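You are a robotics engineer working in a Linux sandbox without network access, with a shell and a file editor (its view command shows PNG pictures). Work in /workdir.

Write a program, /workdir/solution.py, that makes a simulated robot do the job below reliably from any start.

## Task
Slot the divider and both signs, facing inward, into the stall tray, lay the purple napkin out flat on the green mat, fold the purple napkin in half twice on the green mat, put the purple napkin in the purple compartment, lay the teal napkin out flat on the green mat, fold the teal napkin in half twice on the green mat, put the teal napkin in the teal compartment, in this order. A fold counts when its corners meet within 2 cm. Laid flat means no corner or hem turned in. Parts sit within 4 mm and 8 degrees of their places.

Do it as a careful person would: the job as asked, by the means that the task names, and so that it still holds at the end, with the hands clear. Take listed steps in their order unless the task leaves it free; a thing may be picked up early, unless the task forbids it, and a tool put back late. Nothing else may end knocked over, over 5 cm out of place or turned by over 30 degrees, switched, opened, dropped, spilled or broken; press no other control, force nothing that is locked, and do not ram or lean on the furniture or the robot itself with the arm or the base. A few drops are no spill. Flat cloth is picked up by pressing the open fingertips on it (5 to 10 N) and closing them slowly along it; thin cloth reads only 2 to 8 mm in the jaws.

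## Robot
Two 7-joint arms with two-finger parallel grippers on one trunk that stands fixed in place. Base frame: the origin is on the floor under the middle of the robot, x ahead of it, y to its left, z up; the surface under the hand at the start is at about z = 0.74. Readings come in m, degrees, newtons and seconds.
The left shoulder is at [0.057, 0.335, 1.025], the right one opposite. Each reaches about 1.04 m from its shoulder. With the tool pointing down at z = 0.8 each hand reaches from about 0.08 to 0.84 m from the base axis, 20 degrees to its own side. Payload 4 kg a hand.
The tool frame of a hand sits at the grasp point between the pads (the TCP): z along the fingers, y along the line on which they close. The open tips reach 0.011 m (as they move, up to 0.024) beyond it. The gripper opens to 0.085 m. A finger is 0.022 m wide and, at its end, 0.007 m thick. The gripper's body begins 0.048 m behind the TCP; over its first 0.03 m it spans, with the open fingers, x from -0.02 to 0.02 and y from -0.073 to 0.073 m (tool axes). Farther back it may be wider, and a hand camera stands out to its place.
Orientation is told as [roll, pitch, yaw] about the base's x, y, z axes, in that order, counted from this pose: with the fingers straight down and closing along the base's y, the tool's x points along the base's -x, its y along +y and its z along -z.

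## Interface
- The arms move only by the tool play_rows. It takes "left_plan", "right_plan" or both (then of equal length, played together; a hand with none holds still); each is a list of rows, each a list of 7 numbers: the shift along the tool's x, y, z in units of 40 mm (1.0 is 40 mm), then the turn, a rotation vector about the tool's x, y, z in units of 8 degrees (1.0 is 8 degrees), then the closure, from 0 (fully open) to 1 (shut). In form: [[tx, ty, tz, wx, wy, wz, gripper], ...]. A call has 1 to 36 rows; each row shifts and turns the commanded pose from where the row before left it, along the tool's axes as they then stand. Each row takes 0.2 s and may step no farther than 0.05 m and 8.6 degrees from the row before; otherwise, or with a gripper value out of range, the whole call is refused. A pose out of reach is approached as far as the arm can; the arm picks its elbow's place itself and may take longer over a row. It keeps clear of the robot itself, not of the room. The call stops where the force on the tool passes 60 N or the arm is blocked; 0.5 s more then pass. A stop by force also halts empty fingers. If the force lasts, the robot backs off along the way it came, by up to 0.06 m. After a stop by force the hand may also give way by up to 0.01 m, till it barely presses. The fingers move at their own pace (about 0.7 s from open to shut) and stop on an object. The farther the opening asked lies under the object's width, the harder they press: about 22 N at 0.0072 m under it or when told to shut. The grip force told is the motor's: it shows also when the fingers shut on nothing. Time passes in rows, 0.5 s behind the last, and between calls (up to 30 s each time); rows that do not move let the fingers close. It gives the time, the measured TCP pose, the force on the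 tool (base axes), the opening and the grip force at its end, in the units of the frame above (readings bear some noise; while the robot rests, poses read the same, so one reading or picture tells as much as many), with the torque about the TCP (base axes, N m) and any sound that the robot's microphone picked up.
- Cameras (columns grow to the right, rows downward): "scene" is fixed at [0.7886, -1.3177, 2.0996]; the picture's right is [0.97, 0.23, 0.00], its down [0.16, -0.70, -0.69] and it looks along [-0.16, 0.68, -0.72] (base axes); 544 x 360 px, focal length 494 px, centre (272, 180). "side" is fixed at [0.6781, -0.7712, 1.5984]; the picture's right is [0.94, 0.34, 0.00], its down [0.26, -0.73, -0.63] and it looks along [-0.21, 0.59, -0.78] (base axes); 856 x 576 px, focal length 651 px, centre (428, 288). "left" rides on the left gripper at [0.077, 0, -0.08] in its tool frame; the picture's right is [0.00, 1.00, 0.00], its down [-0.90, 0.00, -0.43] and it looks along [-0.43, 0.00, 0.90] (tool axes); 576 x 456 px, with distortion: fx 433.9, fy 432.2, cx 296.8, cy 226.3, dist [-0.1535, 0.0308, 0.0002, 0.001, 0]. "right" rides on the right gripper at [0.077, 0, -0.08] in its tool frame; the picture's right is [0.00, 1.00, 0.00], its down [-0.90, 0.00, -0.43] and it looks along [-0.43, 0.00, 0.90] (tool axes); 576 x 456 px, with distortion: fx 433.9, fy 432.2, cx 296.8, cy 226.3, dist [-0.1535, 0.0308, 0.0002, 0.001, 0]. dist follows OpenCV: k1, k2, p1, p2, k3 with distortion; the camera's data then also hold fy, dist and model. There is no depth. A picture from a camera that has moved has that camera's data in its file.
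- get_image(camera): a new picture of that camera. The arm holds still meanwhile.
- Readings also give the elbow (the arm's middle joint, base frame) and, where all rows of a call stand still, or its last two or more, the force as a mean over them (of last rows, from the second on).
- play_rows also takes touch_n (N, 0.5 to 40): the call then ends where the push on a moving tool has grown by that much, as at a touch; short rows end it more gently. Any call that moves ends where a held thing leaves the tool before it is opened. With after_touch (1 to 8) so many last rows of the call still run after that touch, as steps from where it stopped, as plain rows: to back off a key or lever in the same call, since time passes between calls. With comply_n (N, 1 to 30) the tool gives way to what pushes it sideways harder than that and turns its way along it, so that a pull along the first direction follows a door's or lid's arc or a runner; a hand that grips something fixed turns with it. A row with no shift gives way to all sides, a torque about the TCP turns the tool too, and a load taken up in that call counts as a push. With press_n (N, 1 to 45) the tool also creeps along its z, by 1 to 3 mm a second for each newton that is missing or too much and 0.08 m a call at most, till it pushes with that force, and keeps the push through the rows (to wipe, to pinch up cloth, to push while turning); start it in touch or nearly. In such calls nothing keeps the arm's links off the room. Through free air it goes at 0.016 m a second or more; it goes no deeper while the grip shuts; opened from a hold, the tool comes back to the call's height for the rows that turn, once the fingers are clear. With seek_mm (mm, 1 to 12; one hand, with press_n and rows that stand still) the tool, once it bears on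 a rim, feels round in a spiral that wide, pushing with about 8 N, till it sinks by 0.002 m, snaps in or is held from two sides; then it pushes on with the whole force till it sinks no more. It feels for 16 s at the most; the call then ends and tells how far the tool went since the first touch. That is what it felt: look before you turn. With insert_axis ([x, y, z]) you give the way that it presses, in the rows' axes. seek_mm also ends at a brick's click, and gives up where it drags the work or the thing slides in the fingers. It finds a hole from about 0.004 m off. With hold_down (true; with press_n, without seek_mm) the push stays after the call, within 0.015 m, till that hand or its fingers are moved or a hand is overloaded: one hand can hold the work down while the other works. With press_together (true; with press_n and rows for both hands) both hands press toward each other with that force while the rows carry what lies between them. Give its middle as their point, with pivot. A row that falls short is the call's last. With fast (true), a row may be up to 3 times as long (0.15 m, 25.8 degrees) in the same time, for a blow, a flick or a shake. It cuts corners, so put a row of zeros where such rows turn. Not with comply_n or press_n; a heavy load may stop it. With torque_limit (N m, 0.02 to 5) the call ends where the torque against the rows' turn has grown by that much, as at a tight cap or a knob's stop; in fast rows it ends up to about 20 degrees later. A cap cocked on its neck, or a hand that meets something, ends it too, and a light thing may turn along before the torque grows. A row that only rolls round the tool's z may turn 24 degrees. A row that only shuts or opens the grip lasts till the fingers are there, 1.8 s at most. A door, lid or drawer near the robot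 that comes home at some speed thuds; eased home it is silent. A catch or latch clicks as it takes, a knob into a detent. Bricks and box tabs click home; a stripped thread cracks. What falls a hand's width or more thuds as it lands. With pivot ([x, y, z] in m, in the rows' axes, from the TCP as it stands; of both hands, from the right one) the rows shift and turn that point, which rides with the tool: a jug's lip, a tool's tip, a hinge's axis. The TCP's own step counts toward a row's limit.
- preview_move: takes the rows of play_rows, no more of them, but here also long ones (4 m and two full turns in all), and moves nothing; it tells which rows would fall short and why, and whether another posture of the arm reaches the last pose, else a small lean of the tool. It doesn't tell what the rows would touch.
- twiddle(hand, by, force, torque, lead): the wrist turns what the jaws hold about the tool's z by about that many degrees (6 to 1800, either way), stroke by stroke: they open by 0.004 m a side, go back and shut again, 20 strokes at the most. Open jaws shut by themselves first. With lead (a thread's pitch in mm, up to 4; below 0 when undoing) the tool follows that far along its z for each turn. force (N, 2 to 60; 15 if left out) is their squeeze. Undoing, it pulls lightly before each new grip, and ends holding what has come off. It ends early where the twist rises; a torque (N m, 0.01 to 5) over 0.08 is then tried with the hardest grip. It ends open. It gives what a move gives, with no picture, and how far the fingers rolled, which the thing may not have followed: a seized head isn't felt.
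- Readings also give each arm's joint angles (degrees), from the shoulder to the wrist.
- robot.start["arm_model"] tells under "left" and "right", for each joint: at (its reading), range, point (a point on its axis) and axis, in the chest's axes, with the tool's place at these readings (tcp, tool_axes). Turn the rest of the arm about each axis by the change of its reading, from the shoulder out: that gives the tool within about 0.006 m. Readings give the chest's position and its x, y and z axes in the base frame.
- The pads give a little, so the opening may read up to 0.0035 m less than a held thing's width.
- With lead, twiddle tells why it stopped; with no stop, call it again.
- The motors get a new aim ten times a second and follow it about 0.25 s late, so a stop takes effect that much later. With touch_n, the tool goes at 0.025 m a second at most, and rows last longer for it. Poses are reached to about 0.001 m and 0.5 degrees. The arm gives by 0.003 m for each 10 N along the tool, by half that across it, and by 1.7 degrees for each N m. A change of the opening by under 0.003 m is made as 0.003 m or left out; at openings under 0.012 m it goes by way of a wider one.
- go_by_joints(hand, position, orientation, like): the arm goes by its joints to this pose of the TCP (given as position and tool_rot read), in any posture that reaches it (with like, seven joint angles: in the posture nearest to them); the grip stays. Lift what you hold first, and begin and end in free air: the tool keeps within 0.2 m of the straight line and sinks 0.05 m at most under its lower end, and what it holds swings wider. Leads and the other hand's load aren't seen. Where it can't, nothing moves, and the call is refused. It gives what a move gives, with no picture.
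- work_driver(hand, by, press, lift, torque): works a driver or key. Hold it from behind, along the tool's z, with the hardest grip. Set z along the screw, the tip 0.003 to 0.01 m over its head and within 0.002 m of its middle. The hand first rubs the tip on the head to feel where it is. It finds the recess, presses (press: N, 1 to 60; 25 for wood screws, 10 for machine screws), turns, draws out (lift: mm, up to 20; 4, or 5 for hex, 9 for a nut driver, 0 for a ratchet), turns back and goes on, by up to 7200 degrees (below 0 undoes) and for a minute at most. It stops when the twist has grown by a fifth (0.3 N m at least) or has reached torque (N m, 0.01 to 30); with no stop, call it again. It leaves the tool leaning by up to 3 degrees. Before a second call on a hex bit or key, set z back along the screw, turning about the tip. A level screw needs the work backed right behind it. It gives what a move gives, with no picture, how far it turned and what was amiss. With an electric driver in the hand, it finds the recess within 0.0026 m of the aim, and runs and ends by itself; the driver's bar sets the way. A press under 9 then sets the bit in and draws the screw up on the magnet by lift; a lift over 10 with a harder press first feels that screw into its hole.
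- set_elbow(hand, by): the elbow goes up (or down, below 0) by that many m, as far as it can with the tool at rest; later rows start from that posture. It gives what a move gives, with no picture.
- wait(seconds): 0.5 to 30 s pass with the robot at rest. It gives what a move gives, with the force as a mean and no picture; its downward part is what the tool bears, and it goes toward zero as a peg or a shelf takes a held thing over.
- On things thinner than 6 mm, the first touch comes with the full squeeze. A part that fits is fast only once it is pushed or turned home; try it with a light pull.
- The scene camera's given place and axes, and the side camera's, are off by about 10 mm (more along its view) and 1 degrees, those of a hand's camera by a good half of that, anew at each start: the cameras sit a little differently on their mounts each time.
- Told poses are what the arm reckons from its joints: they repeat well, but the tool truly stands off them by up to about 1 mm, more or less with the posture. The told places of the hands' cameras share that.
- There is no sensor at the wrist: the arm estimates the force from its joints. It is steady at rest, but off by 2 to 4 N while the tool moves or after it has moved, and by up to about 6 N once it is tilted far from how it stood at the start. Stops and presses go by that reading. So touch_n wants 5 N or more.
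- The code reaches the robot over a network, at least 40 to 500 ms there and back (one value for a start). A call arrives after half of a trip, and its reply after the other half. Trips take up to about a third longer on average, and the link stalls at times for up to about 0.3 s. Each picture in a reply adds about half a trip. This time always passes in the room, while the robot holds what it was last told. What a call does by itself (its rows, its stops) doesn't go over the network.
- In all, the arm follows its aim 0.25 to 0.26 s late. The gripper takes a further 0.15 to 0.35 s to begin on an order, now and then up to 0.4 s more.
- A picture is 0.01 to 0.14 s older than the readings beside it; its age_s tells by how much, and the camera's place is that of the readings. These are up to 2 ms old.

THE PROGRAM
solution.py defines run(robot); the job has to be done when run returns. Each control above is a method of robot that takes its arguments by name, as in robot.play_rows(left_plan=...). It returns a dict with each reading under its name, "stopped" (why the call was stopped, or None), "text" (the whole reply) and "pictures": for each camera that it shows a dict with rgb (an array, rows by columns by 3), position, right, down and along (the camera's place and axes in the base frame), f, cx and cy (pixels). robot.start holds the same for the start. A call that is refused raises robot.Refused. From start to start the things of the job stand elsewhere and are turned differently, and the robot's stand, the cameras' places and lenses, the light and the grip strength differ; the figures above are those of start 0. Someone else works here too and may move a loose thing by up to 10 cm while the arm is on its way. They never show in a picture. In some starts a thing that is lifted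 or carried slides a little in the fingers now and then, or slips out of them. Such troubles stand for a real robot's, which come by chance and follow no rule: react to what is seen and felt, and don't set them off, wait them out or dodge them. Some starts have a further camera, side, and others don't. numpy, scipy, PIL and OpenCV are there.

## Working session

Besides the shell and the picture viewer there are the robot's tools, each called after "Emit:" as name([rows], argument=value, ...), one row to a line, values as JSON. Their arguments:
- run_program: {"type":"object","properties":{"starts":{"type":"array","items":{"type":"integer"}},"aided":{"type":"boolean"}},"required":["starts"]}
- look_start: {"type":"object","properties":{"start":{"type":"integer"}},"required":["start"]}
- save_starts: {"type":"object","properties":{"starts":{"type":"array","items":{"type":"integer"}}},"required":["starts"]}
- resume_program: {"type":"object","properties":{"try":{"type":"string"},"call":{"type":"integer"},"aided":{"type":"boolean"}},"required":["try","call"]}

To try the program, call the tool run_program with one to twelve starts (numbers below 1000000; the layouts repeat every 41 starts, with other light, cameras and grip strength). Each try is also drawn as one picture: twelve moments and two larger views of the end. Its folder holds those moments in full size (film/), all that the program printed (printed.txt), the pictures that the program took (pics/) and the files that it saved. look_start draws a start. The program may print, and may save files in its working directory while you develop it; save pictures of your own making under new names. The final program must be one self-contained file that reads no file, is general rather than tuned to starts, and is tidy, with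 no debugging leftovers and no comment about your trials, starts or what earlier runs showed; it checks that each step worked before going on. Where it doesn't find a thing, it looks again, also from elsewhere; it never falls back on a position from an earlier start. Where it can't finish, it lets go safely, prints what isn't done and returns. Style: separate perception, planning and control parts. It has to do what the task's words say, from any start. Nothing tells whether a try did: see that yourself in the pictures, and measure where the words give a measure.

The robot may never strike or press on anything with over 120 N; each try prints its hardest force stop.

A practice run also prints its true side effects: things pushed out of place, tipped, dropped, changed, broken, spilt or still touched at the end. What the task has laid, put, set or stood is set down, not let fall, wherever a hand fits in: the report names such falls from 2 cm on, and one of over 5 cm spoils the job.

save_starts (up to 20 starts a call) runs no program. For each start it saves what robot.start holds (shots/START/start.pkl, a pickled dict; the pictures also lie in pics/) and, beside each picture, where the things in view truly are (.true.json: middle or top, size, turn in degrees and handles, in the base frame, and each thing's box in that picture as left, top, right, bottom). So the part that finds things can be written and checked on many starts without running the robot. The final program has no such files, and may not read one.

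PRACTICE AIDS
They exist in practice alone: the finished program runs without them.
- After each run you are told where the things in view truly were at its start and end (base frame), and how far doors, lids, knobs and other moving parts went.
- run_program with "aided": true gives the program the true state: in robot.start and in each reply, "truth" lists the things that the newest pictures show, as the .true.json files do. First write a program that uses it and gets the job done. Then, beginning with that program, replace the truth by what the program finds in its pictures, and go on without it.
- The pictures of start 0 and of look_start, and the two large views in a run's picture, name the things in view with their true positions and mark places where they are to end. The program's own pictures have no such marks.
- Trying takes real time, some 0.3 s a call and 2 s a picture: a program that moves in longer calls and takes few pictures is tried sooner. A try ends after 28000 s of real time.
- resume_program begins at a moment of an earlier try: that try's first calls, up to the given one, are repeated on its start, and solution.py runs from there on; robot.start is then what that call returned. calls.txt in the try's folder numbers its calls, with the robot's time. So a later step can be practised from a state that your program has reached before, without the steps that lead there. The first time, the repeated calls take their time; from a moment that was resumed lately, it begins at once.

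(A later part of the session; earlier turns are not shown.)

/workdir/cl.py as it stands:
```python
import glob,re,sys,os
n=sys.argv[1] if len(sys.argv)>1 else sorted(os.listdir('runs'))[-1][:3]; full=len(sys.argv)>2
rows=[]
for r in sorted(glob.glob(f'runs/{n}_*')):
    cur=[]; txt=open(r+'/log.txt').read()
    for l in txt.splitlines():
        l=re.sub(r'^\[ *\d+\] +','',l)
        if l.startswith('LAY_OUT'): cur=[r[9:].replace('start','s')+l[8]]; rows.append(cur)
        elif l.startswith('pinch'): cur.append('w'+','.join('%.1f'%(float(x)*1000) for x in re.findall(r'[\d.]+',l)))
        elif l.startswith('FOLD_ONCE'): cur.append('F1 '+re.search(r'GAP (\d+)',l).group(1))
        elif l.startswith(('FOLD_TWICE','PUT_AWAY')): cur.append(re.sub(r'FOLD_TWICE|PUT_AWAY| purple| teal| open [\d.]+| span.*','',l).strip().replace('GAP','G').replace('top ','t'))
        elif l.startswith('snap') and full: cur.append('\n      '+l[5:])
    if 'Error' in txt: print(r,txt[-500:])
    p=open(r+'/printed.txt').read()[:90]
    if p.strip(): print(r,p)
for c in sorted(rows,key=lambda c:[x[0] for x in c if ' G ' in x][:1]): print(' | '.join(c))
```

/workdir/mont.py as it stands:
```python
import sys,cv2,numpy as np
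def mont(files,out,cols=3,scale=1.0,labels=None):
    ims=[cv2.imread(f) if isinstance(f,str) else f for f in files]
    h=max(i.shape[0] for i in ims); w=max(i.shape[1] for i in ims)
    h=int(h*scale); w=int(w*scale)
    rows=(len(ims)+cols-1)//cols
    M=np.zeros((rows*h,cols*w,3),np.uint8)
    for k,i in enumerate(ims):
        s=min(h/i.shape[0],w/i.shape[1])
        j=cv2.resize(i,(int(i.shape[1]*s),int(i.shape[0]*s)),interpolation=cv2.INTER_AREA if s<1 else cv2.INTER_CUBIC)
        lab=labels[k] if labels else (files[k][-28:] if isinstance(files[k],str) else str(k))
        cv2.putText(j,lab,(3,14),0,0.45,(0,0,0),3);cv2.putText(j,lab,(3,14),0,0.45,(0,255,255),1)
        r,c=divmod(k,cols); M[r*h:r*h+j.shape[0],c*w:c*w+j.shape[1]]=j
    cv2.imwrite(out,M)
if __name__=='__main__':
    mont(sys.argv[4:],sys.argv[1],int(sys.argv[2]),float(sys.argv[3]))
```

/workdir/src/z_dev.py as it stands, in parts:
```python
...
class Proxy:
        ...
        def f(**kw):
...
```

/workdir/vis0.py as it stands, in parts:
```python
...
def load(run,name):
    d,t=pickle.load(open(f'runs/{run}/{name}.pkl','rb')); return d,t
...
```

Emit:
run_program(starts=[1,2,3,4,5,6,7,8,13,15,18,37], aided=true)

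```text
start 1: the program ran to its end; ended at 391 s after 154 calls; force stops 0; side effects: none; picture: runs/029_start1/film.png
truly, at the start (base frame, m): plywood divider middle [0.662, -0.141, 0.767], turned -115.0 degrees; stall sign middle [0.643, -0.079, 0.776], turned -115.0 degrees; stall sign middle [0.602, -0.166, 0.776], turned -115.0 degrees; purple napkin middle [0.37, 0.29, 0.74], its own corners [[0.23, 0.43, 0.74], [0.23, 0.15, 0.74], [0.51, 0.15, 0.74], [0.51, 0.43, 0.74]], 100% lying open; green mat top [0.4, -0.035, 0.74], turned -90.0 degrees; purple compartment top [0.33, -0.37, 0.745], turned -90.0 degrees; teal napkin middle [0.67, 0.29, 0.74], its own corners [[0.53, 0.43, 0.74], [0.53, 0.15, 0.74], [0.81, 0.15, 0.74], [0.81, 0.43, 0.74]], 100% lying open; teal compartment top [0.521, -0.37, 0.745], turned -90.0 degrees; sign block middle [0.642, -0.132, 0.75], turned -115.0 degrees; stall tray middle [0.435, -0.37, 0.757], turned -90.0 degrees
truly, at the end (base frame, m): plywood divider middle [0.662, -0.141, 0.767], turned -115.0 degrees; stall sign middle [0.643, -0.079, 0.776], turned -115.0 degrees; stall sign middle [0.602, -0.166, 0.776], turned -115.0 degrees; purple napkin middle [0.33, -0.383, 0.751], its own corners [[0.256, -0.345, 0.747], [0.273, -0.33, 0.745], [0.275, -0.322, 0.745], [0.269, -0.318, 0.745]], 19% lying open; green mat top [0.4, -0.035, 0.74], turned -90.0 degrees; purple compartment top [0.331, -0.37, 0.745], turned -90.0 degrees; teal napkin middle [0.522, -0.389, 0.751], its own corners [[0.455, -0.339, 0.759], [0.474, -0.347, 0.753], [0.456, -0.331, 0.758], [0.459, -0.331, 0.761]], 19% lying open; teal compartment top [0.522, -0.37, 0.745], turned -90.0 degrees; stall tray middle [0.435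, -0.37, 0.757], turned -90.0 degrees

start 2: the program ran to its end; ended at 178 s after 84 calls; force stops 0; side effects: none; picture: runs/029_start2/film.png
truly, at the start (base frame, m): plywood divider middle [0.657, -0.111, 0.767], turned -81.0 degrees; stall sign middle [0.606, -0.07, 0.776], turned -81.0 degrees; stall sign middle [0.62, -0.165, 0.776], turned -81.0 degrees; purple napkin middle [0.37, 0.29, 0.74], its own corners [[0.23, 0.43, 0.74], [0.23, 0.15, 0.74], [0.51, 0.15, 0.74], [0.51, 0.43, 0.74]], 100% lying open; green mat top [0.4, -0.035, 0.74], turned -90.0 degrees; purple compartment top [0.331, -0.37, 0.745], turned -90.0 degrees; teal napkin middle [0.67, 0.29, 0.74], its own corners [[0.53, 0.43, 0.74], [0.53, 0.15, 0.74], [0.81, 0.15, 0.74], [0.81, 0.43, 0.74]], 100% lying open; teal compartment top [0.522, -0.37, 0.745], turned -90.0 degrees; stall tray middle [0.435, -0.37, 0.757], turned -90.0 degrees; sign block middle [0.635, -0.115, 0.75], turned -81.0 degrees
truly, at the end (base frame, m): plywood divider middle [0.657, -0.111, 0.767], turned -81.0 degrees; stall sign middle [0.606, -0.07, 0.776], turned -81.0 degrees; stall sign middle [0.62, -0.165, 0.776], turned -81.0 degrees; purple napkin middle [0.443, -0.052, 0.748], its own corners [[0.354, 0.003, 0.745], [0.361, 0.003, 0.74], [0.382, 0.012, 0.762], [0.508, 0.009, 0.768]], 32% lying open; green mat top [0.4, -0.035, 0.74], turned -90.0 degrees; purple compartment top [0.331, -0.37, 0.745], turned -90.0 degrees; teal napkin middle [0.67, 0.29, 0.74], its own corners [[0.53, 0.43, 0.74], [0.53, 0.15, 0.74], [0.81, 0.15, 0.74], [0.81, 0.43, 0.74]], 100% lying open; teal compartment top [0.522, -0.37, 0.745], turned -90.0 degrees; stall tray middle [0.435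, -0.37, 0.757], turned -90.0 degrees
Stopped: the folded purple napkin cannot be made out. Not done: fold the purple napkin in half again; put the purple napkin in its compartment; lay the teal napkin out on the mat; fold the teal napkin in half; fold the teal napkin in half again; put the teal napkin in its compartment.

start 3: the program ran to its end; ended at 359 s after 154 calls; force stops 0; side effects: none; picture: runs/029_start3/film.png
truly, at the start (base frame, m): plywood divider middle [0.665, -0.106, 0.767], turned -82.0 degrees; stall sign middle [0.614, -0.065, 0.776], turned -82.0 degrees; stall sign middle [0.628, -0.16, 0.776], turned -82.0 degrees; purple napkin middle [0.37, 0.29, 0.74], its own corners [[0.23, 0.43, 0.74], [0.23, 0.15, 0.74], [0.51, 0.15, 0.74], [0.51, 0.43, 0.74]], 100% lying open; green mat top [0.4, -0.035, 0.74], turned -90.0 degrees; purple compartment top [0.331, -0.37, 0.745], turned -90.0 degrees; teal napkin middle [0.67, 0.29, 0.74], its own corners [[0.53, 0.43, 0.74], [0.53, 0.15, 0.74], [0.81, 0.15, 0.74], [0.81, 0.43, 0.74]], 100% lying open; teal compartment top [0.522, -0.37, 0.745], turned -90.0 degrees; stall tray middle [0.435, -0.37, 0.757], turned -90.0 degrees; sign block middle [0.643, -0.109, 0.75], turned -82.0 degrees
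truly, at the end (base frame, m): plywood divider middle [0.665, -0.106, 0.767], turned -82.0 degrees; stall sign middle [0.614, -0.065, 0.776], turned -82.0 degrees; stall sign middle [0.628, -0.16, 0.776], turned -82.0 degrees; purple napkin middle [0.335, -0.379, 0.748], its own corners [[0.268, -0.323, 0.747], [0.264, -0.322, 0.746], [0.269, -0.314, 0.746], [0.279, -0.312, 0.746]], 21% lying open; green mat top [0.4, -0.035, 0.74], turned -90.0 degrees; purple compartment top [0.331, -0.37, 0.745], turned -90.0 degrees; teal napkin middle [0.522, -0.378, 0.753], its own corners [[0.449, -0.329, 0.745], [0.461, -0.321, 0.746], [0.471, -0.305, 0.745], [0.467, -0.315, 0.747]], 21% lying open; teal compartment top [0.522, -0.37, 0.745], turned -90.0 degrees; stall tray middle [0.436, -0.37, 0.757], turned -90.0 degrees

start 4: the program ran to its end; ended at 388 s after 164 calls; force stops 0; side effects: none; picture: runs/029_start4/film.png
truly, at the start (base frame, m): plywood divider middle [0.662, 0.003, 0.767], turned -88.0 degrees; stall sign middle [0.617, 0.05, 0.776], turned -88.0 degrees; stall sign middle [0.619, -0.046, 0.776], turned -88.0 degrees; purple napkin middle [0.37, 0.39, 0.74], its own corners [[0.23, 0.53, 0.74], [0.23, 0.25, 0.74], [0.51, 0.25, 0.74], [0.51, 0.53, 0.74]], 100% lying open; green mat top [0.4, 0.065, 0.74], turned -90.0 degrees; purple compartment top [0.33, -0.27, 0.745], turned -90.0 degrees; teal napkin middle [0.67, 0.39, 0.74], its own corners [[0.53, 0.53, 0.74], [0.53, 0.25, 0.74], [0.81, 0.25, 0.74], [0.81, 0.53, 0.74]], 100% lying open; teal compartment top [0.521, -0.27, 0.745], turned -90.0 degrees; sign block middle [0.64, 0.003, 0.75], turned -88.0 degrees; stall tray middle [0.435, -0.27, 0.757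], turned -90.0 degrees
truly, at the end (base frame, m): plywood divider middle [0.662, 0.003, 0.767], turned -88.0 degrees; stall sign middle [0.617, 0.05, 0.776], turned -88.0 degrees; stall sign middle [0.619, -0.046, 0.776], turned -88.0 degrees; purple napkin middle [0.329, -0.279, 0.751], its own corners [[0.262, -0.227, 0.747], [0.266, -0.218, 0.745], [0.258, -0.218, 0.746], [0.27, -0.222, 0.746]], 20% lying open; green mat top [0.4, 0.065, 0.74], turned -90.0 degrees; purple compartment top [0.331, -0.27, 0.745], turned -90.0 degrees; teal napkin middle [0.523, -0.282, 0.749], its own corners [[0.452, -0.226, 0.746], [0.453, -0.232, 0.745], [0.458, -0.219, 0.745], [0.454, -0.223, 0.746]], 21% lying open; teal compartment top [0.522, -0.27, 0.745], turned -90.0 degrees; stall tray middle [0.435, -0.27, 0.757], turned -90.0 degrees

start 5: the program ran to its end; ended at 359 s after 158 calls; force stops 0; side effects: none; picture: runs/029_start5/film.png
truly, at the start (base frame, m): plywood divider middle [0.711, -0.045, 0.767], turned -85.0 degrees; stall sign middle [0.663, -0.002, 0.776], turned -85.0 degrees; stall sign middle [0.671, -0.097, 0.776], turned -85.0 degrees; purple napkin middle [0.42, 0.34, 0.74], its own corners [[0.28, 0.48, 0.74], [0.28, 0.2, 0.74], [0.56, 0.2, 0.74], [0.56, 0.48, 0.74]], 100% lying open; green mat top [0.45, 0.015, 0.74], turned -90.0 degrees; purple compartment top [0.38, -0.32, 0.745], turned -90.0 degrees; teal napkin middle [0.72, 0.34, 0.74], its own corners [[0.58, 0.48, 0.74], [0.58, 0.2, 0.74], [0.86, 0.2, 0.74], [0.86, 0.48, 0.74]], 100% lying open; teal compartment top [0.571, -0.32, 0.745], turned -90.0 degrees; sign block middle [0.689, -0.047, 0.75], turned -85.0 degrees; stall tray middle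 [0.485, -0.32, 0.757], turned -90.0 degrees
truly, at the end (base frame, m): plywood divider middle [0.711, -0.045, 0.767], turned -85.0 degrees; stall sign middle [0.663, -0.002, 0.776], turned -85.0 degrees; stall sign middle [0.671, -0.097, 0.776], turned -85.0 degrees; purple napkin middle [0.399, -0.294, 0.758], its own corners [[0.311, -0.268, 0.745], [0.322, -0.259, 0.745], [0.386, -0.207, 0.814], [0.506, -0.229, 0.766]], 30% lying open; green mat top [0.45, 0.015, 0.74], turned -90.0 degrees; purple compartment top [0.379, -0.319, 0.745], turned -90.0 degrees; teal napkin middle [0.574, -0.334, 0.749], its own corners [[0.5, -0.279, 0.747], [0.508, -0.281, 0.745], [0.506, -0.281, 0.746], [0.506, -0.272, 0.746]], 21% lying open; teal compartment top [0.57, -0.318, 0.745], turned -90.0 degrees; stall tray middle [0.484, -0.319, 0.757], turned -90.0 degrees

start 6: the program ran to its end; ended at 356 s after 155 calls; force stops 0; side effects: none; picture: runs/029_start6/film.png
truly, at the start (base frame, m): plywood divider middle [0.662, -0.104, 0.767], turned -91.0 degrees; stall sign middle [0.619, -0.055, 0.776], turned -91.0 degrees; stall sign middle [0.617, -0.151, 0.776], turned -91.0 degrees; purple napkin middle [0.37, 0.29, 0.74], its own corners [[0.23, 0.43, 0.74], [0.23, 0.15, 0.74], [0.51, 0.15, 0.74], [0.51, 0.43, 0.74]], 100% lying open; green mat top [0.4, -0.035, 0.74], turned -90.0 degrees; purple compartment top [0.331, -0.37, 0.745], turned -90.0 degrees; teal napkin middle [0.67, 0.29, 0.74], its own corners [[0.53, 0.43, 0.74], [0.53, 0.15, 0.74], [0.81, 0.15, 0.74], [0.81, 0.43, 0.74]], 100% lying open; teal compartment top [0.522, -0.37, 0.745], turned -90.0 degrees; stall tray middle [0.435, -0.37, 0.757], turned -90.0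 degrees; sign block middle [0.64, -0.103, 0.75], turned -91.0 degrees
truly, at the end (base frame, m): plywood divider middle [0.662, -0.104, 0.767], turned -91.0 degrees; stall sign middle [0.619, -0.055, 0.776], turned -91.0 degrees; stall sign middle [0.617, -0.151, 0.776], turned -91.0 degrees; purple napkin middle [0.331, -0.383, 0.748], its own corners [[0.265, -0.331, 0.751], [0.264, -0.321, 0.745], [0.266, -0.316, 0.745], [0.261, -0.335, 0.746]], 21% lying open; green mat top [0.4, -0.035, 0.74], turned -90.0 degrees; purple compartment top [0.331, -0.37, 0.745], turned -90.0 degrees; teal napkin middle [0.522, -0.38, 0.749], its own corners [[0.45, -0.327, 0.748], [0.461, -0.319, 0.745], [0.457, -0.32, 0.745], [0.457, -0.318, 0.745]], 21% lying open; teal compartment top [0.522, -0.37, 0.745], turned -90.0 degrees; stall tray middle [0.435, -0.37, 0.757], turned -90.0 degrees

start 7: the program ran to its end; ended at 381 s after 158 calls; force stops 0; side effects: none; picture: runs/029_start7/film.png
truly, at the start (base frame, m): plywood divider middle [0.657, -0.096, 0.767], turned -82.0 degrees; stall sign middle [0.607, -0.054, 0.776], turned -82.0 degrees; stall sign middle [0.62, -0.149, 0.776], turned -82.0 degrees; purple napkin middle [0.37, 0.29, 0.74], its own corners [[0.23, 0.43, 0.74], [0.23, 0.15, 0.74], [0.51, 0.15, 0.74], [0.51, 0.43, 0.74]], 100% lying open; green mat top [0.4, -0.035, 0.74], turned -90.0 degrees; purple compartment top [0.33, -0.37, 0.745], turned -90.0 degrees; teal napkin middle [0.67, 0.29, 0.74], its own corners [[0.53, 0.43, 0.74], [0.53, 0.15, 0.74], [0.81, 0.15, 0.74], [0.81, 0.43, 0.74]], 100% lying open; teal compartment top [0.521, -0.37, 0.745], turned -90.0 degrees; sign block middle [0.635, -0.099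, 0.75], turned -82.0 degrees; stall tray middle [0.435, -0.37, 0.757], turned -90.0 degrees
truly, at the end (base frame, m): plywood divider middle [0.657, -0.096, 0.767], turned -82.0 degrees; stall sign middle [0.607, -0.054, 0.776], turned -82.0 degrees; stall sign middle [0.62, -0.149, 0.776], turned -82.0 degrees; purple napkin middle [0.333, -0.382, 0.749], its own corners [[0.267, -0.327, 0.749], [0.268, -0.32, 0.745], [0.264, -0.316, 0.745], [0.275, -0.32, 0.748]], 21% lying open; green mat top [0.4, -0.035, 0.74], turned -90.0 degrees; purple compartment top [0.331, -0.37, 0.745], turned -90.0 degrees; teal napkin middle [0.523, -0.384, 0.751], its own corners [[0.454, -0.331, 0.746], [0.456, -0.332, 0.745], [0.473, -0.314, 0.745], [0.463, -0.321, 0.746]], 20% lying open; teal compartment top [0.522, -0.37, 0.745], turned -90.0 degrees; stall tray middle [0.435, -0.37, 0.757], turned -90.0 degrees

start 8: the program ran to its end; ended at 312 s after 140 calls; force stops 0; side effects: none; picture: runs/029_start8/film.png
truly, at the start (base frame, m): plywood divider middle [0.715, -0.056, 0.767], turned -96.0 degrees; stall sign middle [0.676, -0.003, 0.776], turned -96.0 degrees; stall sign middle [0.666, -0.099, 0.776], turned -96.0 degrees; purple napkin middle [0.42, 0.34, 0.74], its own corners [[0.28, 0.48, 0.74], [0.28, 0.2, 0.74], [0.56, 0.2, 0.74], [0.56, 0.48, 0.74]], 100% lying open; green mat top [0.45, 0.015, 0.74], turned -90.0 degrees; purple compartment top [0.381, -0.32, 0.745], turned -90.0 degrees; teal napkin middle [0.72, 0.34, 0.74], its own corners [[0.58, 0.48, 0.74], [0.58, 0.2, 0.74], [0.86, 0.2, 0.74], [0.86, 0.48, 0.74]], 100% lying open; teal compartment top [0.572, -0.32, 0.745], turned -90.0 degrees; stall tray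 middle [0.485, -0.32, 0.757], turned -90.0 degrees; sign block middle [0.693, -0.054, 0.75], turned -96.0 degrees
truly, at the end (base frame, m): plywood divider middle [0.715, -0.056, 0.767], turned -96.0 degrees; stall sign middle [0.676, -0.003, 0.776], turned -96.0 degrees; stall sign middle [0.666, -0.099, 0.776], turned -96.0 degrees; purple napkin middle [0.382, -0.328, 0.752], its own corners [[0.305, -0.289, 0.745], [0.319, -0.272, 0.745], [0.329, -0.26, 0.745], [0.35, -0.249, 0.745]], 20% lying open; green mat top [0.45, 0.015, 0.74], turned -90.0 degrees; purple compartment top [0.381, -0.32, 0.745], turned -90.0 degrees; teal napkin middle [0.535, 0.016, 0.749], its own corners [[0.483, 0.015, 0.74], [0.502, -0.031, 0.743], [0.524, -0.054, 0.742], [0.514, 0.041, 0.74]], 17% lying open; teal compartment top [0.572, -0.32, 0.745], turned -90.0 degrees; stall tray middle [0.485, -0.32, 0.757], turned -90.0 degrees
Stopped: the left hand does not get to where it is sent. Not done: fold the teal napkin in half again; put the teal napkin in its compartment.

start 13: the program ran to its end; ended at 336 s after 156 calls; force stops 0; side effects: none; picture: runs/029_start13/film.png
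truly, at the start (base frame, m): plywood divider middle [0.667, -0.008, 0.767], turned -96.0 degrees; stall sign middle [0.628, 0.044, 0.776], turned -96.0 degrees; stall sign middle [0.619, -0.051, 0.776], turned -96.0 degrees; purple napkin middle [0.37, 0.39, 0.74], its own corners [[0.23, 0.53, 0.74], [0.23, 0.25, 0.74], [0.51, 0.25, 0.74], [0.51, 0.53, 0.74]], 100% lying open; green mat top [0.4, 0.065, 0.74], turned -90.0 degrees; purple compartment top [0.33, -0.27, 0.745], turned -90.0 degrees; teal napkin middle [0.67, 0.39, 0.74], its own corners [[0.53, 0.53, 0.74], [0.53, 0.25, 0.74], [0.81, 0.25, 0.74], [0.81, 0.53, 0.74]], 100% lying open; teal compartment top [0.521, -0.27, 0.745], turned -90.0 degrees; stall tray middle [0.435, -0.27, 0.757], turned -90.0 degrees; sign block middle [0.645, -0.006, 0.75], turned -96.0 degrees
truly, at the end (base frame, m): plywood divider middle [0.667, -0.008, 0.767], turned -96.0 degrees; stall sign middle [0.628, 0.044, 0.776], turned -96.0 degrees; stall sign middle [0.619, -0.051, 0.776], turned -96.0 degrees; purple napkin middle [0.327, -0.277, 0.754], its own corners [[0.264, -0.232, 0.747], [0.258, -0.227, 0.745], [0.267, -0.212, 0.745], [0.271, -0.222, 0.746]], 19% lying open; green mat top [0.4, 0.065, 0.74], turned -90.0 degrees; purple compartment top [0.331, -0.27, 0.745], turned -90.0 degrees; teal napkin middle [0.523, -0.288, 0.749], its own corners [[0.451, -0.231, 0.747], [0.464, -0.229, 0.745], [0.463, -0.227, 0.746], [0.454, -0.228, 0.746]], 21% lying open; teal compartment top [0.522, -0.27, 0.745], turned -90.0 degrees; stall tray middle [0.435, -0.27, 0.757], turned -90.0 degrees

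start 15: the program ran to its end; ended at 353 s after 158 calls; force stops 0; side effects: none; picture: runs/029_start15/film.png
truly, at the start (base frame, m): plywood divider middle [0.663, -0.05, 0.767], turned -104.0 degrees; stall sign middle [0.631, 0.007, 0.776], turned -104.0 degrees; stall sign middle [0.609, -0.087, 0.776], turned -104.0 degrees; purple napkin middle [0.37, 0.34, 0.74], its own corners [[0.23, 0.48, 0.74], [0.23, 0.2, 0.74], [0.51, 0.2, 0.74], [0.51, 0.48, 0.74]], 100% lying open; green mat top [0.4, 0.015, 0.74], turned -90.0 degrees; purple compartment top [0.331, -0.32, 0.745], turned -90.0 degrees; teal napkin middle [0.67, 0.34, 0.74], its own corners [[0.53, 0.48, 0.74], [0.53, 0.2, 0.74], [0.81, 0.2, 0.74], [0.81, 0.48, 0.74]], 100% lying open; teal compartment top [0.522, -0.32, 0.745], turned -90.0 degrees; sign block middle [0.641, -0.045, 0.75], turned -104.0 degrees; stall tray middle [0.435, -0.32, 0.757], turned -90.0 degrees
truly, at the end (base frame, m): plywood divider middle [0.665, -0.05, 0.767], turned -103.0 degrees; stall sign middle [0.633, 0.006, 0.776], turned -103.0 degrees; stall sign middle [0.612, -0.087, 0.776], turned -102.0 degrees; purple napkin middle [0.346, -0.3, 0.761], its own corners [[0.267, -0.271, 0.748], [0.272, -0.262, 0.745], [0.309, -0.211, 0.782], [0.401, -0.206, 0.781]], 26% lying open; green mat top [0.4, 0.015, 0.74], turned -90.0 degrees; purple compartment top [0.331, -0.32, 0.745], turned -90.0 degrees; teal napkin middle [0.524, -0.329, 0.75], its own corners [[0.45, -0.272, 0.747], [0.469, -0.266, 0.745], [0.463, -0.265, 0.746], [0.457, -0.267, 0.746]], 22% lying open; teal compartment top [0.522, -0.32, 0.745], turned -90.0 degrees; stall tray middle [0.435, -0.32, 0.757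], turned -90.0 degrees

start 18: the program ran to its end; ended at 128 s after 62 calls; force stops 0; side effects: none; picture: runs/029_start18/film.png
truly, at the start (base frame, m): plywood divider middle [0.712, 0.155, 0.767], turned -90.0 degrees; stall sign middle [0.668, 0.203, 0.776], turned -90.0 degrees; stall sign middle [0.668, 0.107, 0.776], turned -90.0 degrees; purple napkin middle [0.42, 0.54, 0.74], its own corners [[0.28, 0.68, 0.74], [0.28, 0.4, 0.74], [0.56, 0.4, 0.74], [0.56, 0.68, 0.74]], 100% lying open; green mat top [0.45, 0.215, 0.74], turned -90.0 degrees; purple compartment top [0.381, -0.12, 0.745], turned -90.0 degrees; teal napkin middle [0.72, 0.54, 0.74], its own corners [[0.58, 0.68, 0.74], [0.58, 0.4, 0.74], [0.86, 0.4, 0.74], [0.86, 0.68, 0.74]], 100% lying open; teal compartment top [0.572, -0.12, 0.745], turned -90.0 degrees; stall tray middle [0.485, -0.12, 0.757], turned -90.0 degrees
truly, at the end (base frame, m): plywood divider middle [0.712, 0.155, 0.767], turned -90.0 degrees; stall sign middle [0.668, 0.203, 0.776], turned -90.0 degrees; stall sign middle [0.668, 0.107, 0.776], turned -90.0 degrees; purple napkin middle [0.495, 0.166, 0.741], its own corners [[0.431, 0.305, 0.741], [0.434, 0.025, 0.741], [0.431, 0.025, 0.74], [0.427, 0.305, 0.74]], 50% lying open; green mat top [0.45, 0.215, 0.74], turned -90.0 degrees; purple compartment top [0.381, -0.12, 0.745], turned -90.0 degrees; teal napkin middle [0.72, 0.54, 0.74], its own corners [[0.58, 0.68, 0.74], [0.58, 0.4, 0.74], [0.86, 0.4, 0.74], [0.86, 0.68, 0.74]], 100% lying open; teal compartment top [0.572, -0.12, 0.745], turned -90.0 degrees
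Stopped: the right hand does not get to where it is sent. Not done: fold the purple napkin in half again; put the purple napkin in its compartment; lay the teal napkin out on the mat; fold the teal napkin in half; fold the teal napkin in half again; put the teal napkin in its compartment.

start 37: the program ran to its end; ended at 363 s after 158 calls; force stops 0; side effects: none; picture: runs/029_start37/film.png
truly, at the start (base frame, m): plywood divider middle [0.662, -0.095, 0.767], turned -90.0 degrees; stall sign middle [0.618, -0.047, 0.776], turned -90.0 degrees; stall sign middle [0.618, -0.143, 0.776], turned -90.0 degrees; purple napkin middle [0.37, 0.29, 0.74], its own corners [[0.23, 0.43, 0.74], [0.23, 0.15, 0.74], [0.51, 0.15, 0.74], [0.51, 0.43, 0.74]], 100% lying open; green mat top [0.4, -0.035, 0.74], turned -90.0 degrees; purple compartment top [0.331, -0.37, 0.745], turned -90.0 degrees; teal napkin middle [0.67, 0.29, 0.74], its own corners [[0.53, 0.43, 0.74], [0.53, 0.15, 0.74], [0.81, 0.15, 0.74], [0.81, 0.43, 0.74]], 100% lying open; teal compartment top [0.522, -0.37, 0.745], turned -90.0 degrees; stall tray middle [0.435, -0.37, 0.757], turned -90.0 degrees; sign block middle [0.64, -0.095, 0.75], turned -90.0 degrees
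truly, at the end (base frame, m): plywood divider middle [0.662, -0.095, 0.767], turned -90.0 degrees; stall sign middle [0.618, -0.047, 0.776], turned -90.0 degrees; stall sign middle [0.618, -0.143, 0.776], turned -90.0 degrees; purple napkin middle [0.332, -0.379, 0.749], its own corners [[0.264, -0.32, 0.745], [0.271, -0.318, 0.745], [0.267, -0.316, 0.746], [0.271, -0.315, 0.746]], 20% lying open; green mat top [0.4, -0.035, 0.74], turned -90.0 degrees; purple compartment top [0.331, -0.37, 0.745], turned -90.0 degrees; teal napkin middle [0.524, -0.38, 0.749], its own corners [[0.453, -0.322, 0.746], [0.463, -0.325, 0.745], [0.46, -0.319, 0.746], [0.46, -0.319, 0.746]], 20% lying open; teal compartment top [0.522, -0.37, 0.745], turned -90.0 degrees; stall tray middle [0.435, -0.37, 0.757], turned -90.0 degrees
```

```bash
cd /workdir; python cl.py 029 | cut -c1-220; grep -h -E "stop|REACH" runs/029_start*/log.txt | head -14
```

```text
runs/029_start18 Stopped: the right hand does not get to where it is sent. Not done: fold the purple napkin
runs/029_start2 Stopped: the folded purple napkin cannot be made out. Not done: fold the purple napkin in 
runs/029_start8 Stopped: the left hand does not get to where it is sent. Not done: fold the teal napkin in
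s1p | w2.0,2.0 | F1 6 | w2.0,2.5 | A (-2,-1,1) (-5,-10,0) (3,4,0) (4,8,0) t30 G 21 | w2.0 | b (-12,-16,7) (4,-1,5) (6,6,5) (0,10,5) t30 G 30
s13p | w1.6,1.6 | F1 1 | w2.0,2.9 | A (0,-3,2) (-5,-7,0) (1,6,1) (3,2,1) t26 G 15 | w1.6 | b (-1,-8,7) (-7,-3,5) (2,11,5) (6,1,6) t52 G 20
s37t | w1.9,1.9 | F1 5 | w1.9,2.9 | A (-5,-1,1) (-1,-7,0) (4,6,0) (3,3,0) t20 G 15 | w1.9 | b (-6,0,6) (4,-3,5) (1,2,6) (1,2,6) t25 G 10
s4t | w1.5,1.5 | F1 1 | w2.5,2.8 | A (0,1,1) (-4,-9,0) (3,6,0) (1,1,1) t15 G 17 | w1.9 | b (-2,-1,6) (-1,-7,5) (3,6,5) (0,2,6) t32 G 13
s6p | w1.6,1.6 | F1 5 | w2.3,2.1 | A (0,0,2) (1,1,0) (4,5,0) (-5,-5,1) t13 G 14 | w3.2 | b (1,-5,11) (0,4,5) (2,9,5) (-3,-9,6) t21 G 19
s7t | w1.7,1.7 | F1 1 | w1.9,2.9 | A (-4,-2,1) (0,-7,0) (6,8,0) (-2,0,1) t31 G 17 | w1.9 | b (-7,-6,6) (-5,-7,5) (11,10,5) (1,3,6) t32 G 25
s1t | w2.0,2.0 | F1 6 | w2.0,3.1 | B (0,2,2) (7,-13,0) (-5,5,0) (-2,6,2) t20 G 22 | w2.0 | b (-6,-2,19) (12,-10,13) (-5,5,18) (-2,5,21) t29 G 24
s13t | w1.6,1.6 | F1 1 | w2.3,2.0 | B (-6,2,2) (3,-4,0) (7,3,1) (-5,0,1) t12 G 14 | w2.0 | b (-7,-2,7) (6,0,5) (5,1,6) (-4,0,6) t26 G 13
s18p | w1.6,3.2 | F1 4 | B (0,139,1) (3,-140,1) (0,-140,0) (-3,139,0) t12 G 4
s3p | w1.5,1.5 | F1 3 | w2.5,2.0 | B (0,-2,2) (-9,-9,1) (0,4,0) (8,5,1) t26 G 23 | w2.0 | b (-2,-5,7) (-5,-4,6) (-1,4,6) (9,5,6) t24 G 17
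s6t | w1.6,2.1 | F1 2 | w3.2,2.8 | B (-6,-3,2) (4,-1,0) (4,2,0) (-2,1,0) t15 G 12 | w2.3 | b (-6,-6,8) (4,2,5) (0,1,5) (0,3,5) t23 G 13
s8p | w1.4,3.2 | F1 1 | w2.2,2.9 | B (-12,-7,1) (-7,-7,0) (4,3,0) (14,12,0) t28 G 33 | w2.2 | b (-20,-21,5) (-6,-4,5) (3,7,5) (24,18,5) t35 G 60
s15p | w1.6,2.0 | F1 5 | w2.0,2.7 | C (-13,-1,20) (-7,-1,0) (15,1,1) (5,2,21) t44 G 34 | w2.0 | b (-44,-34,8) (-39,-24,5) (-3,26,43) (88,31,41) t56 G 152
s2p | w2.0,2.0 | F1 3 | w1.6,1.6 | C (-47,-3,5) (-40,-3,0) (-19,5,22) (106,2,28) t30 G 155
s3t | w1.5,1.5 | F1 1 | w1.5,1.5 | C (2,2,1) (-1,-6,0) (0,2,0) (1,1,1) t18 G 9 | w2.0 | b (-13,-11,5) (-1,-3,6) (8,12,5) (5,2,7) t40 G 32
s5p | w1.6,2.4 | F1 4 | w2.0,2.0 | C (-29,-3,10) (-30,-2,0) (-9,4,14) (68,1,0) t36 G 99 | w1.6 | b (-66,-31,5) (-55,-21,5) (-1,37,74) (123,16,34) t74 G 198
s8t | w1.4,1.4 | F1 1 | w2.2,2.2 | C (-15,19,14) (-14,-28,13) (0,-40,0) (29,49,0) t155 G 94
s15t | w1.6,1.6 | F1 1 | w1.6,2.7 | D (-3,2,1) (0,-5,0) (4,1,1) (-2,2,1) t16 G 9 | w2.4 | b (-9,-4,7) (9,1,5) (3,2,6) (-2,0,6) t26 G 20
s37p | w1.9,1.9 | F1 4 | w1.9,2.4 | D (-2,0,1) (-4,-5,0) (1,2,1) (6,3,1) t19 G 14 | w1.9 | b (-4,-2,5) (2,0,5) (-1,1,6) (2,2,6) t23 G 8
s4p | w1.9,1.5 | F1 4 | w1.9,1.9 | D (3,0,2) (-3,-2,0) (-1,2,1) (2,0,1) t17 G 7 | w1.9 | b (-2,-5,7) (2,3,5) (-6,3,6) (6,0,6) t26 G 12
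s5t | w2.0,1.6 | F1 1 | w2.4,2.0 | D (-3,2,1) (1,-4,0) (2,-2,1) (-1,4,1) t16 G 8 | w2.4 | b (-5,0,7) (3,-2,5) (1,-2,6) (1,6,6) t25 G 9
s7p | w1.7,1.7 | F1 3 | w1.7,1.9 | D (2,0,2) (-3,-3,0) (-3,3,0) (3,0,2) t16 G 8 | w1.9 | b (-1,-6,9) (0,0,5) (-4,4,5) (6,0,8) t26 G 12
[112]    REACH 56 ['_lay_down', 'fold_once', 'w']
[123]    REACH 61 ['travel', 'fold_twice', 'w']
[288]    REACH 133 ['fold_twice', 'w', 'run']
```

```bash
cd /workdir
python - <<'E'
import glob
from mont import mont
fs=[]
for s,second in ((15,1),(37,0),(4,0)):
    al=sorted(glob.glob(f'runs/029_start{s}/*.png'))
    sn=[f for f in al if 'snap2' in f]; sn=sn[-3:] if second else sn[:3]
    n=int(sn[-1].split('/')[-1][:3]); nxt=[f for f in al if int(f.split('/')[-1][:3])>n][:2]
    fs+=sn+nxt
mont(fs,'v/a.png',5,0.68)
E
python cl.py 029 full | grep -A3 "^s15t\|^s37p\|^s4p" | cut -c1-150 | head -14
```

```text
s15t | w1.6,1.6 | F1 1 | 
      seed 134 (9,140,1) (14,-139,1) (14,-140,0) (9,139,0) | w1.6,2.7 | 
      pinched 136 (12,123,1) (20,-124,1) (19,-125,0) (10,119,0) | 
      hang 139 (4,23,-118) (14,-4,-121) (16,-1,-125) (8,10,-122) | D (-3,2,1) (0,-5,0) (4,1,1) (-2,2,1) t16 G 9 | w2.4 | b (-9,-4,7) (9,1,5) (3,2,6) (
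s37p | w1.9,1.9 | F1 4 | 
      seed 067 (8,141,1) (8,-138,0) (11,-140,0) (9,139,0) | w1.9,2.4 | 
      pinched 069 (16,125,1) (16,-123,0) (19,-125,0) (16,123,0) | 
      hang 072 (14,23,-117) (12,-1,-122) (15,-1,-126) (25,17,-124) | D (-2,0,1) (-4,-5,0) (1,2,1) (6,3,1) t19 G 14 | w1.9 | b (-4,-2,5) (2,0,5) (-1,1,
s4p | w1.9,1.5 | F1 4 | 
      seed 068 (13,140,1) (12,-139,1) (13,-141,0) (8,137,0) | w1.9,1.9 | 
      pinched 070 (17,122,1) (15,-123,1) (15,-124,0) (12,119,0) | 
      hang 073 (19,18,-119) (9,-11,-121) (11,-10,-125) (20,12,-122) | D (3,0,2) (-3,-2,0) (-1,2,1) (2,0,1) t17 G 7 | w1.9 | b (-2,-5,7) (2,3,5) (-6,3,Traceback (most recent call last):
  File "<stdin>", line 7, in <module>
ValueError: invalid literal for int() with base 10: 'fil'
```

View /workdir/v/a.png

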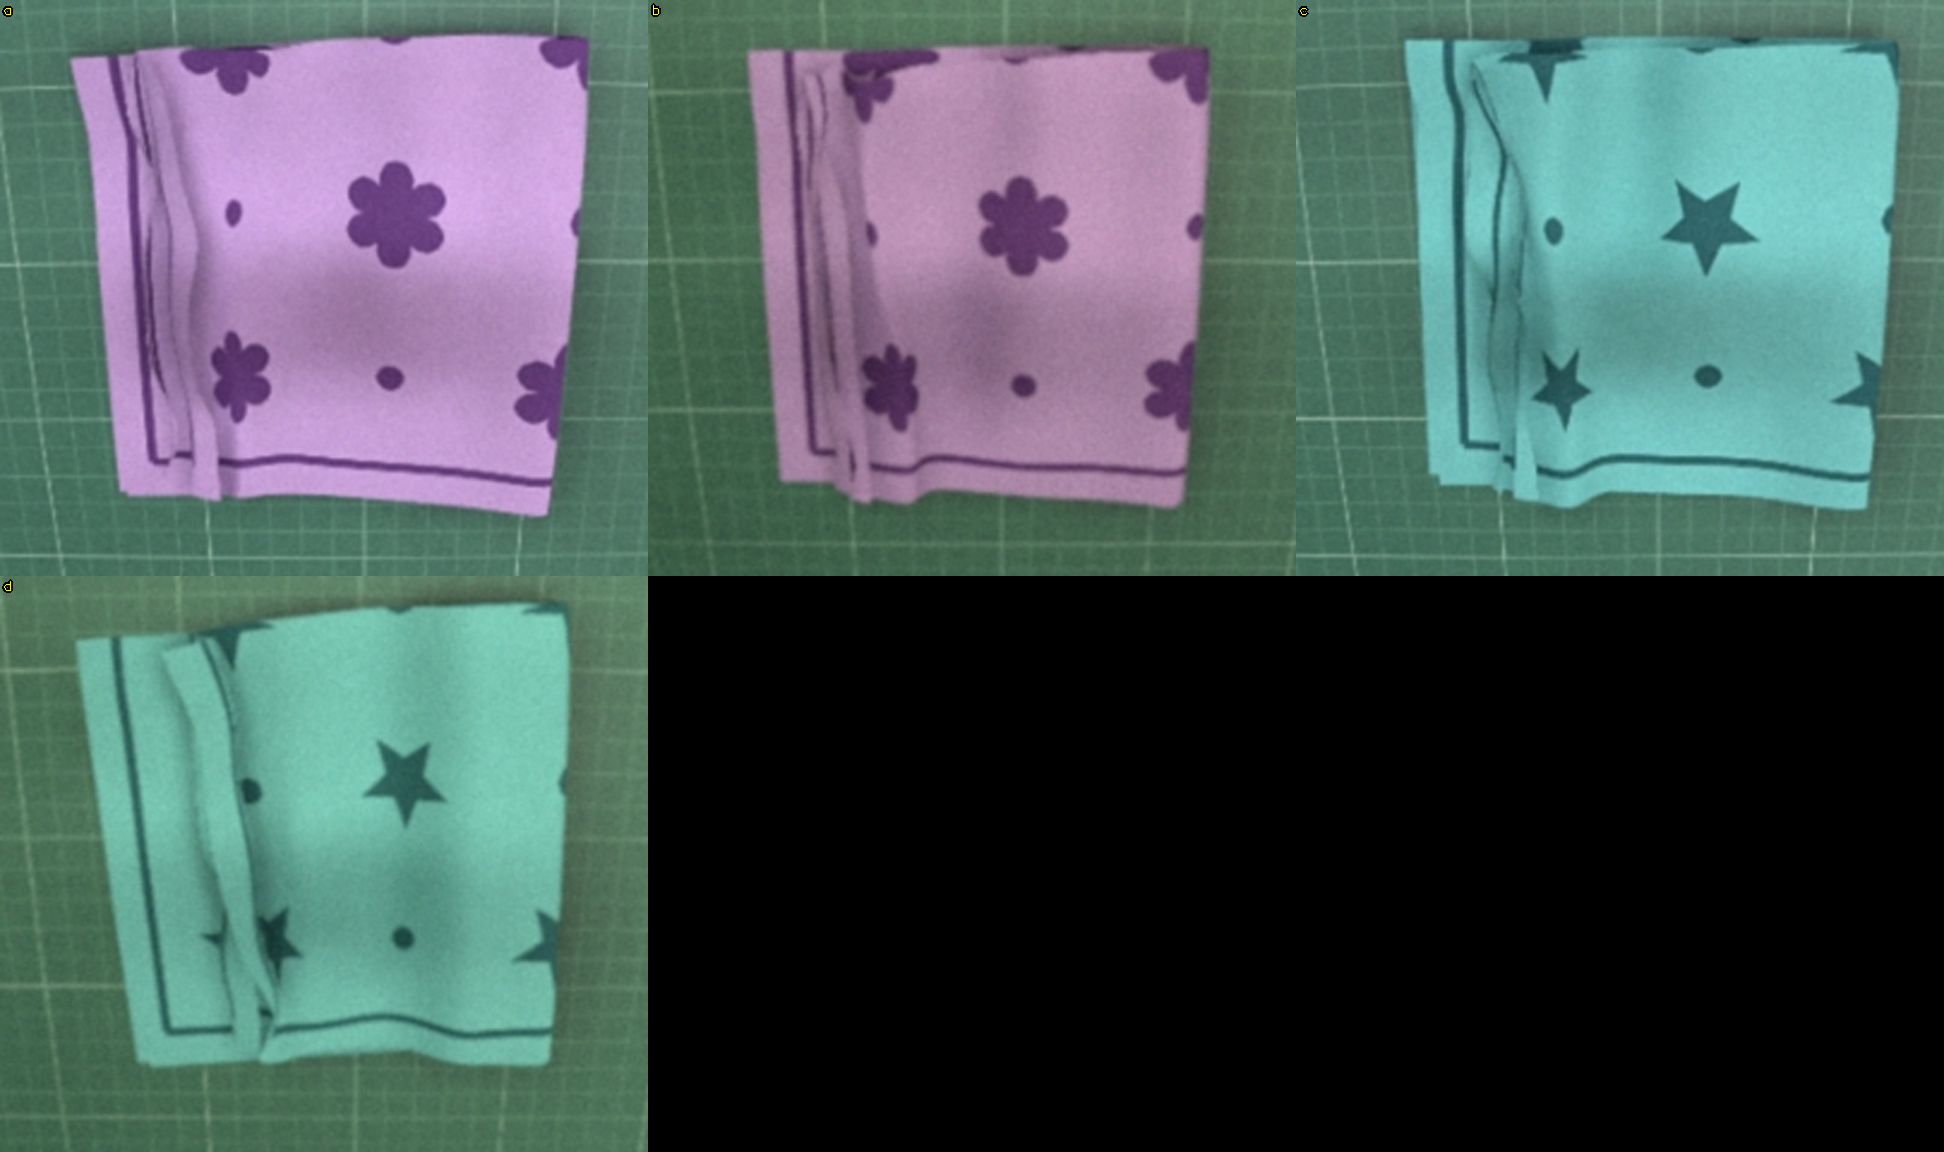

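```bash
cd /workdir; cat > sq.py <<'E'
# python sq.py run scale n 15t 37p ... : n pictures from the first snap of that napkin on
import glob,sys,pickle
from mont import mont
run,scale,n=sys.argv[1],float(sys.argv[2]),int(sys.argv[3]); fs=[]
for a in sys.argv[4:]:
    al=[f for f in sorted(glob.glob(f'runs/{run}_start{a[:-1]}/[0-9]*.png')) if (t:=pickle.load(open(f[:-3]+'pkl','rb'))[-1])[:1]==a[-1] and ('twice' in t or 'put' in t)]
    fs+=(al+al[-1:]*n)[:n]
mont(fs,'v/a.png',n,scale)
E
python sq.py 029 0.68 5 15t 37p 4p
```

```text
(no output)
```

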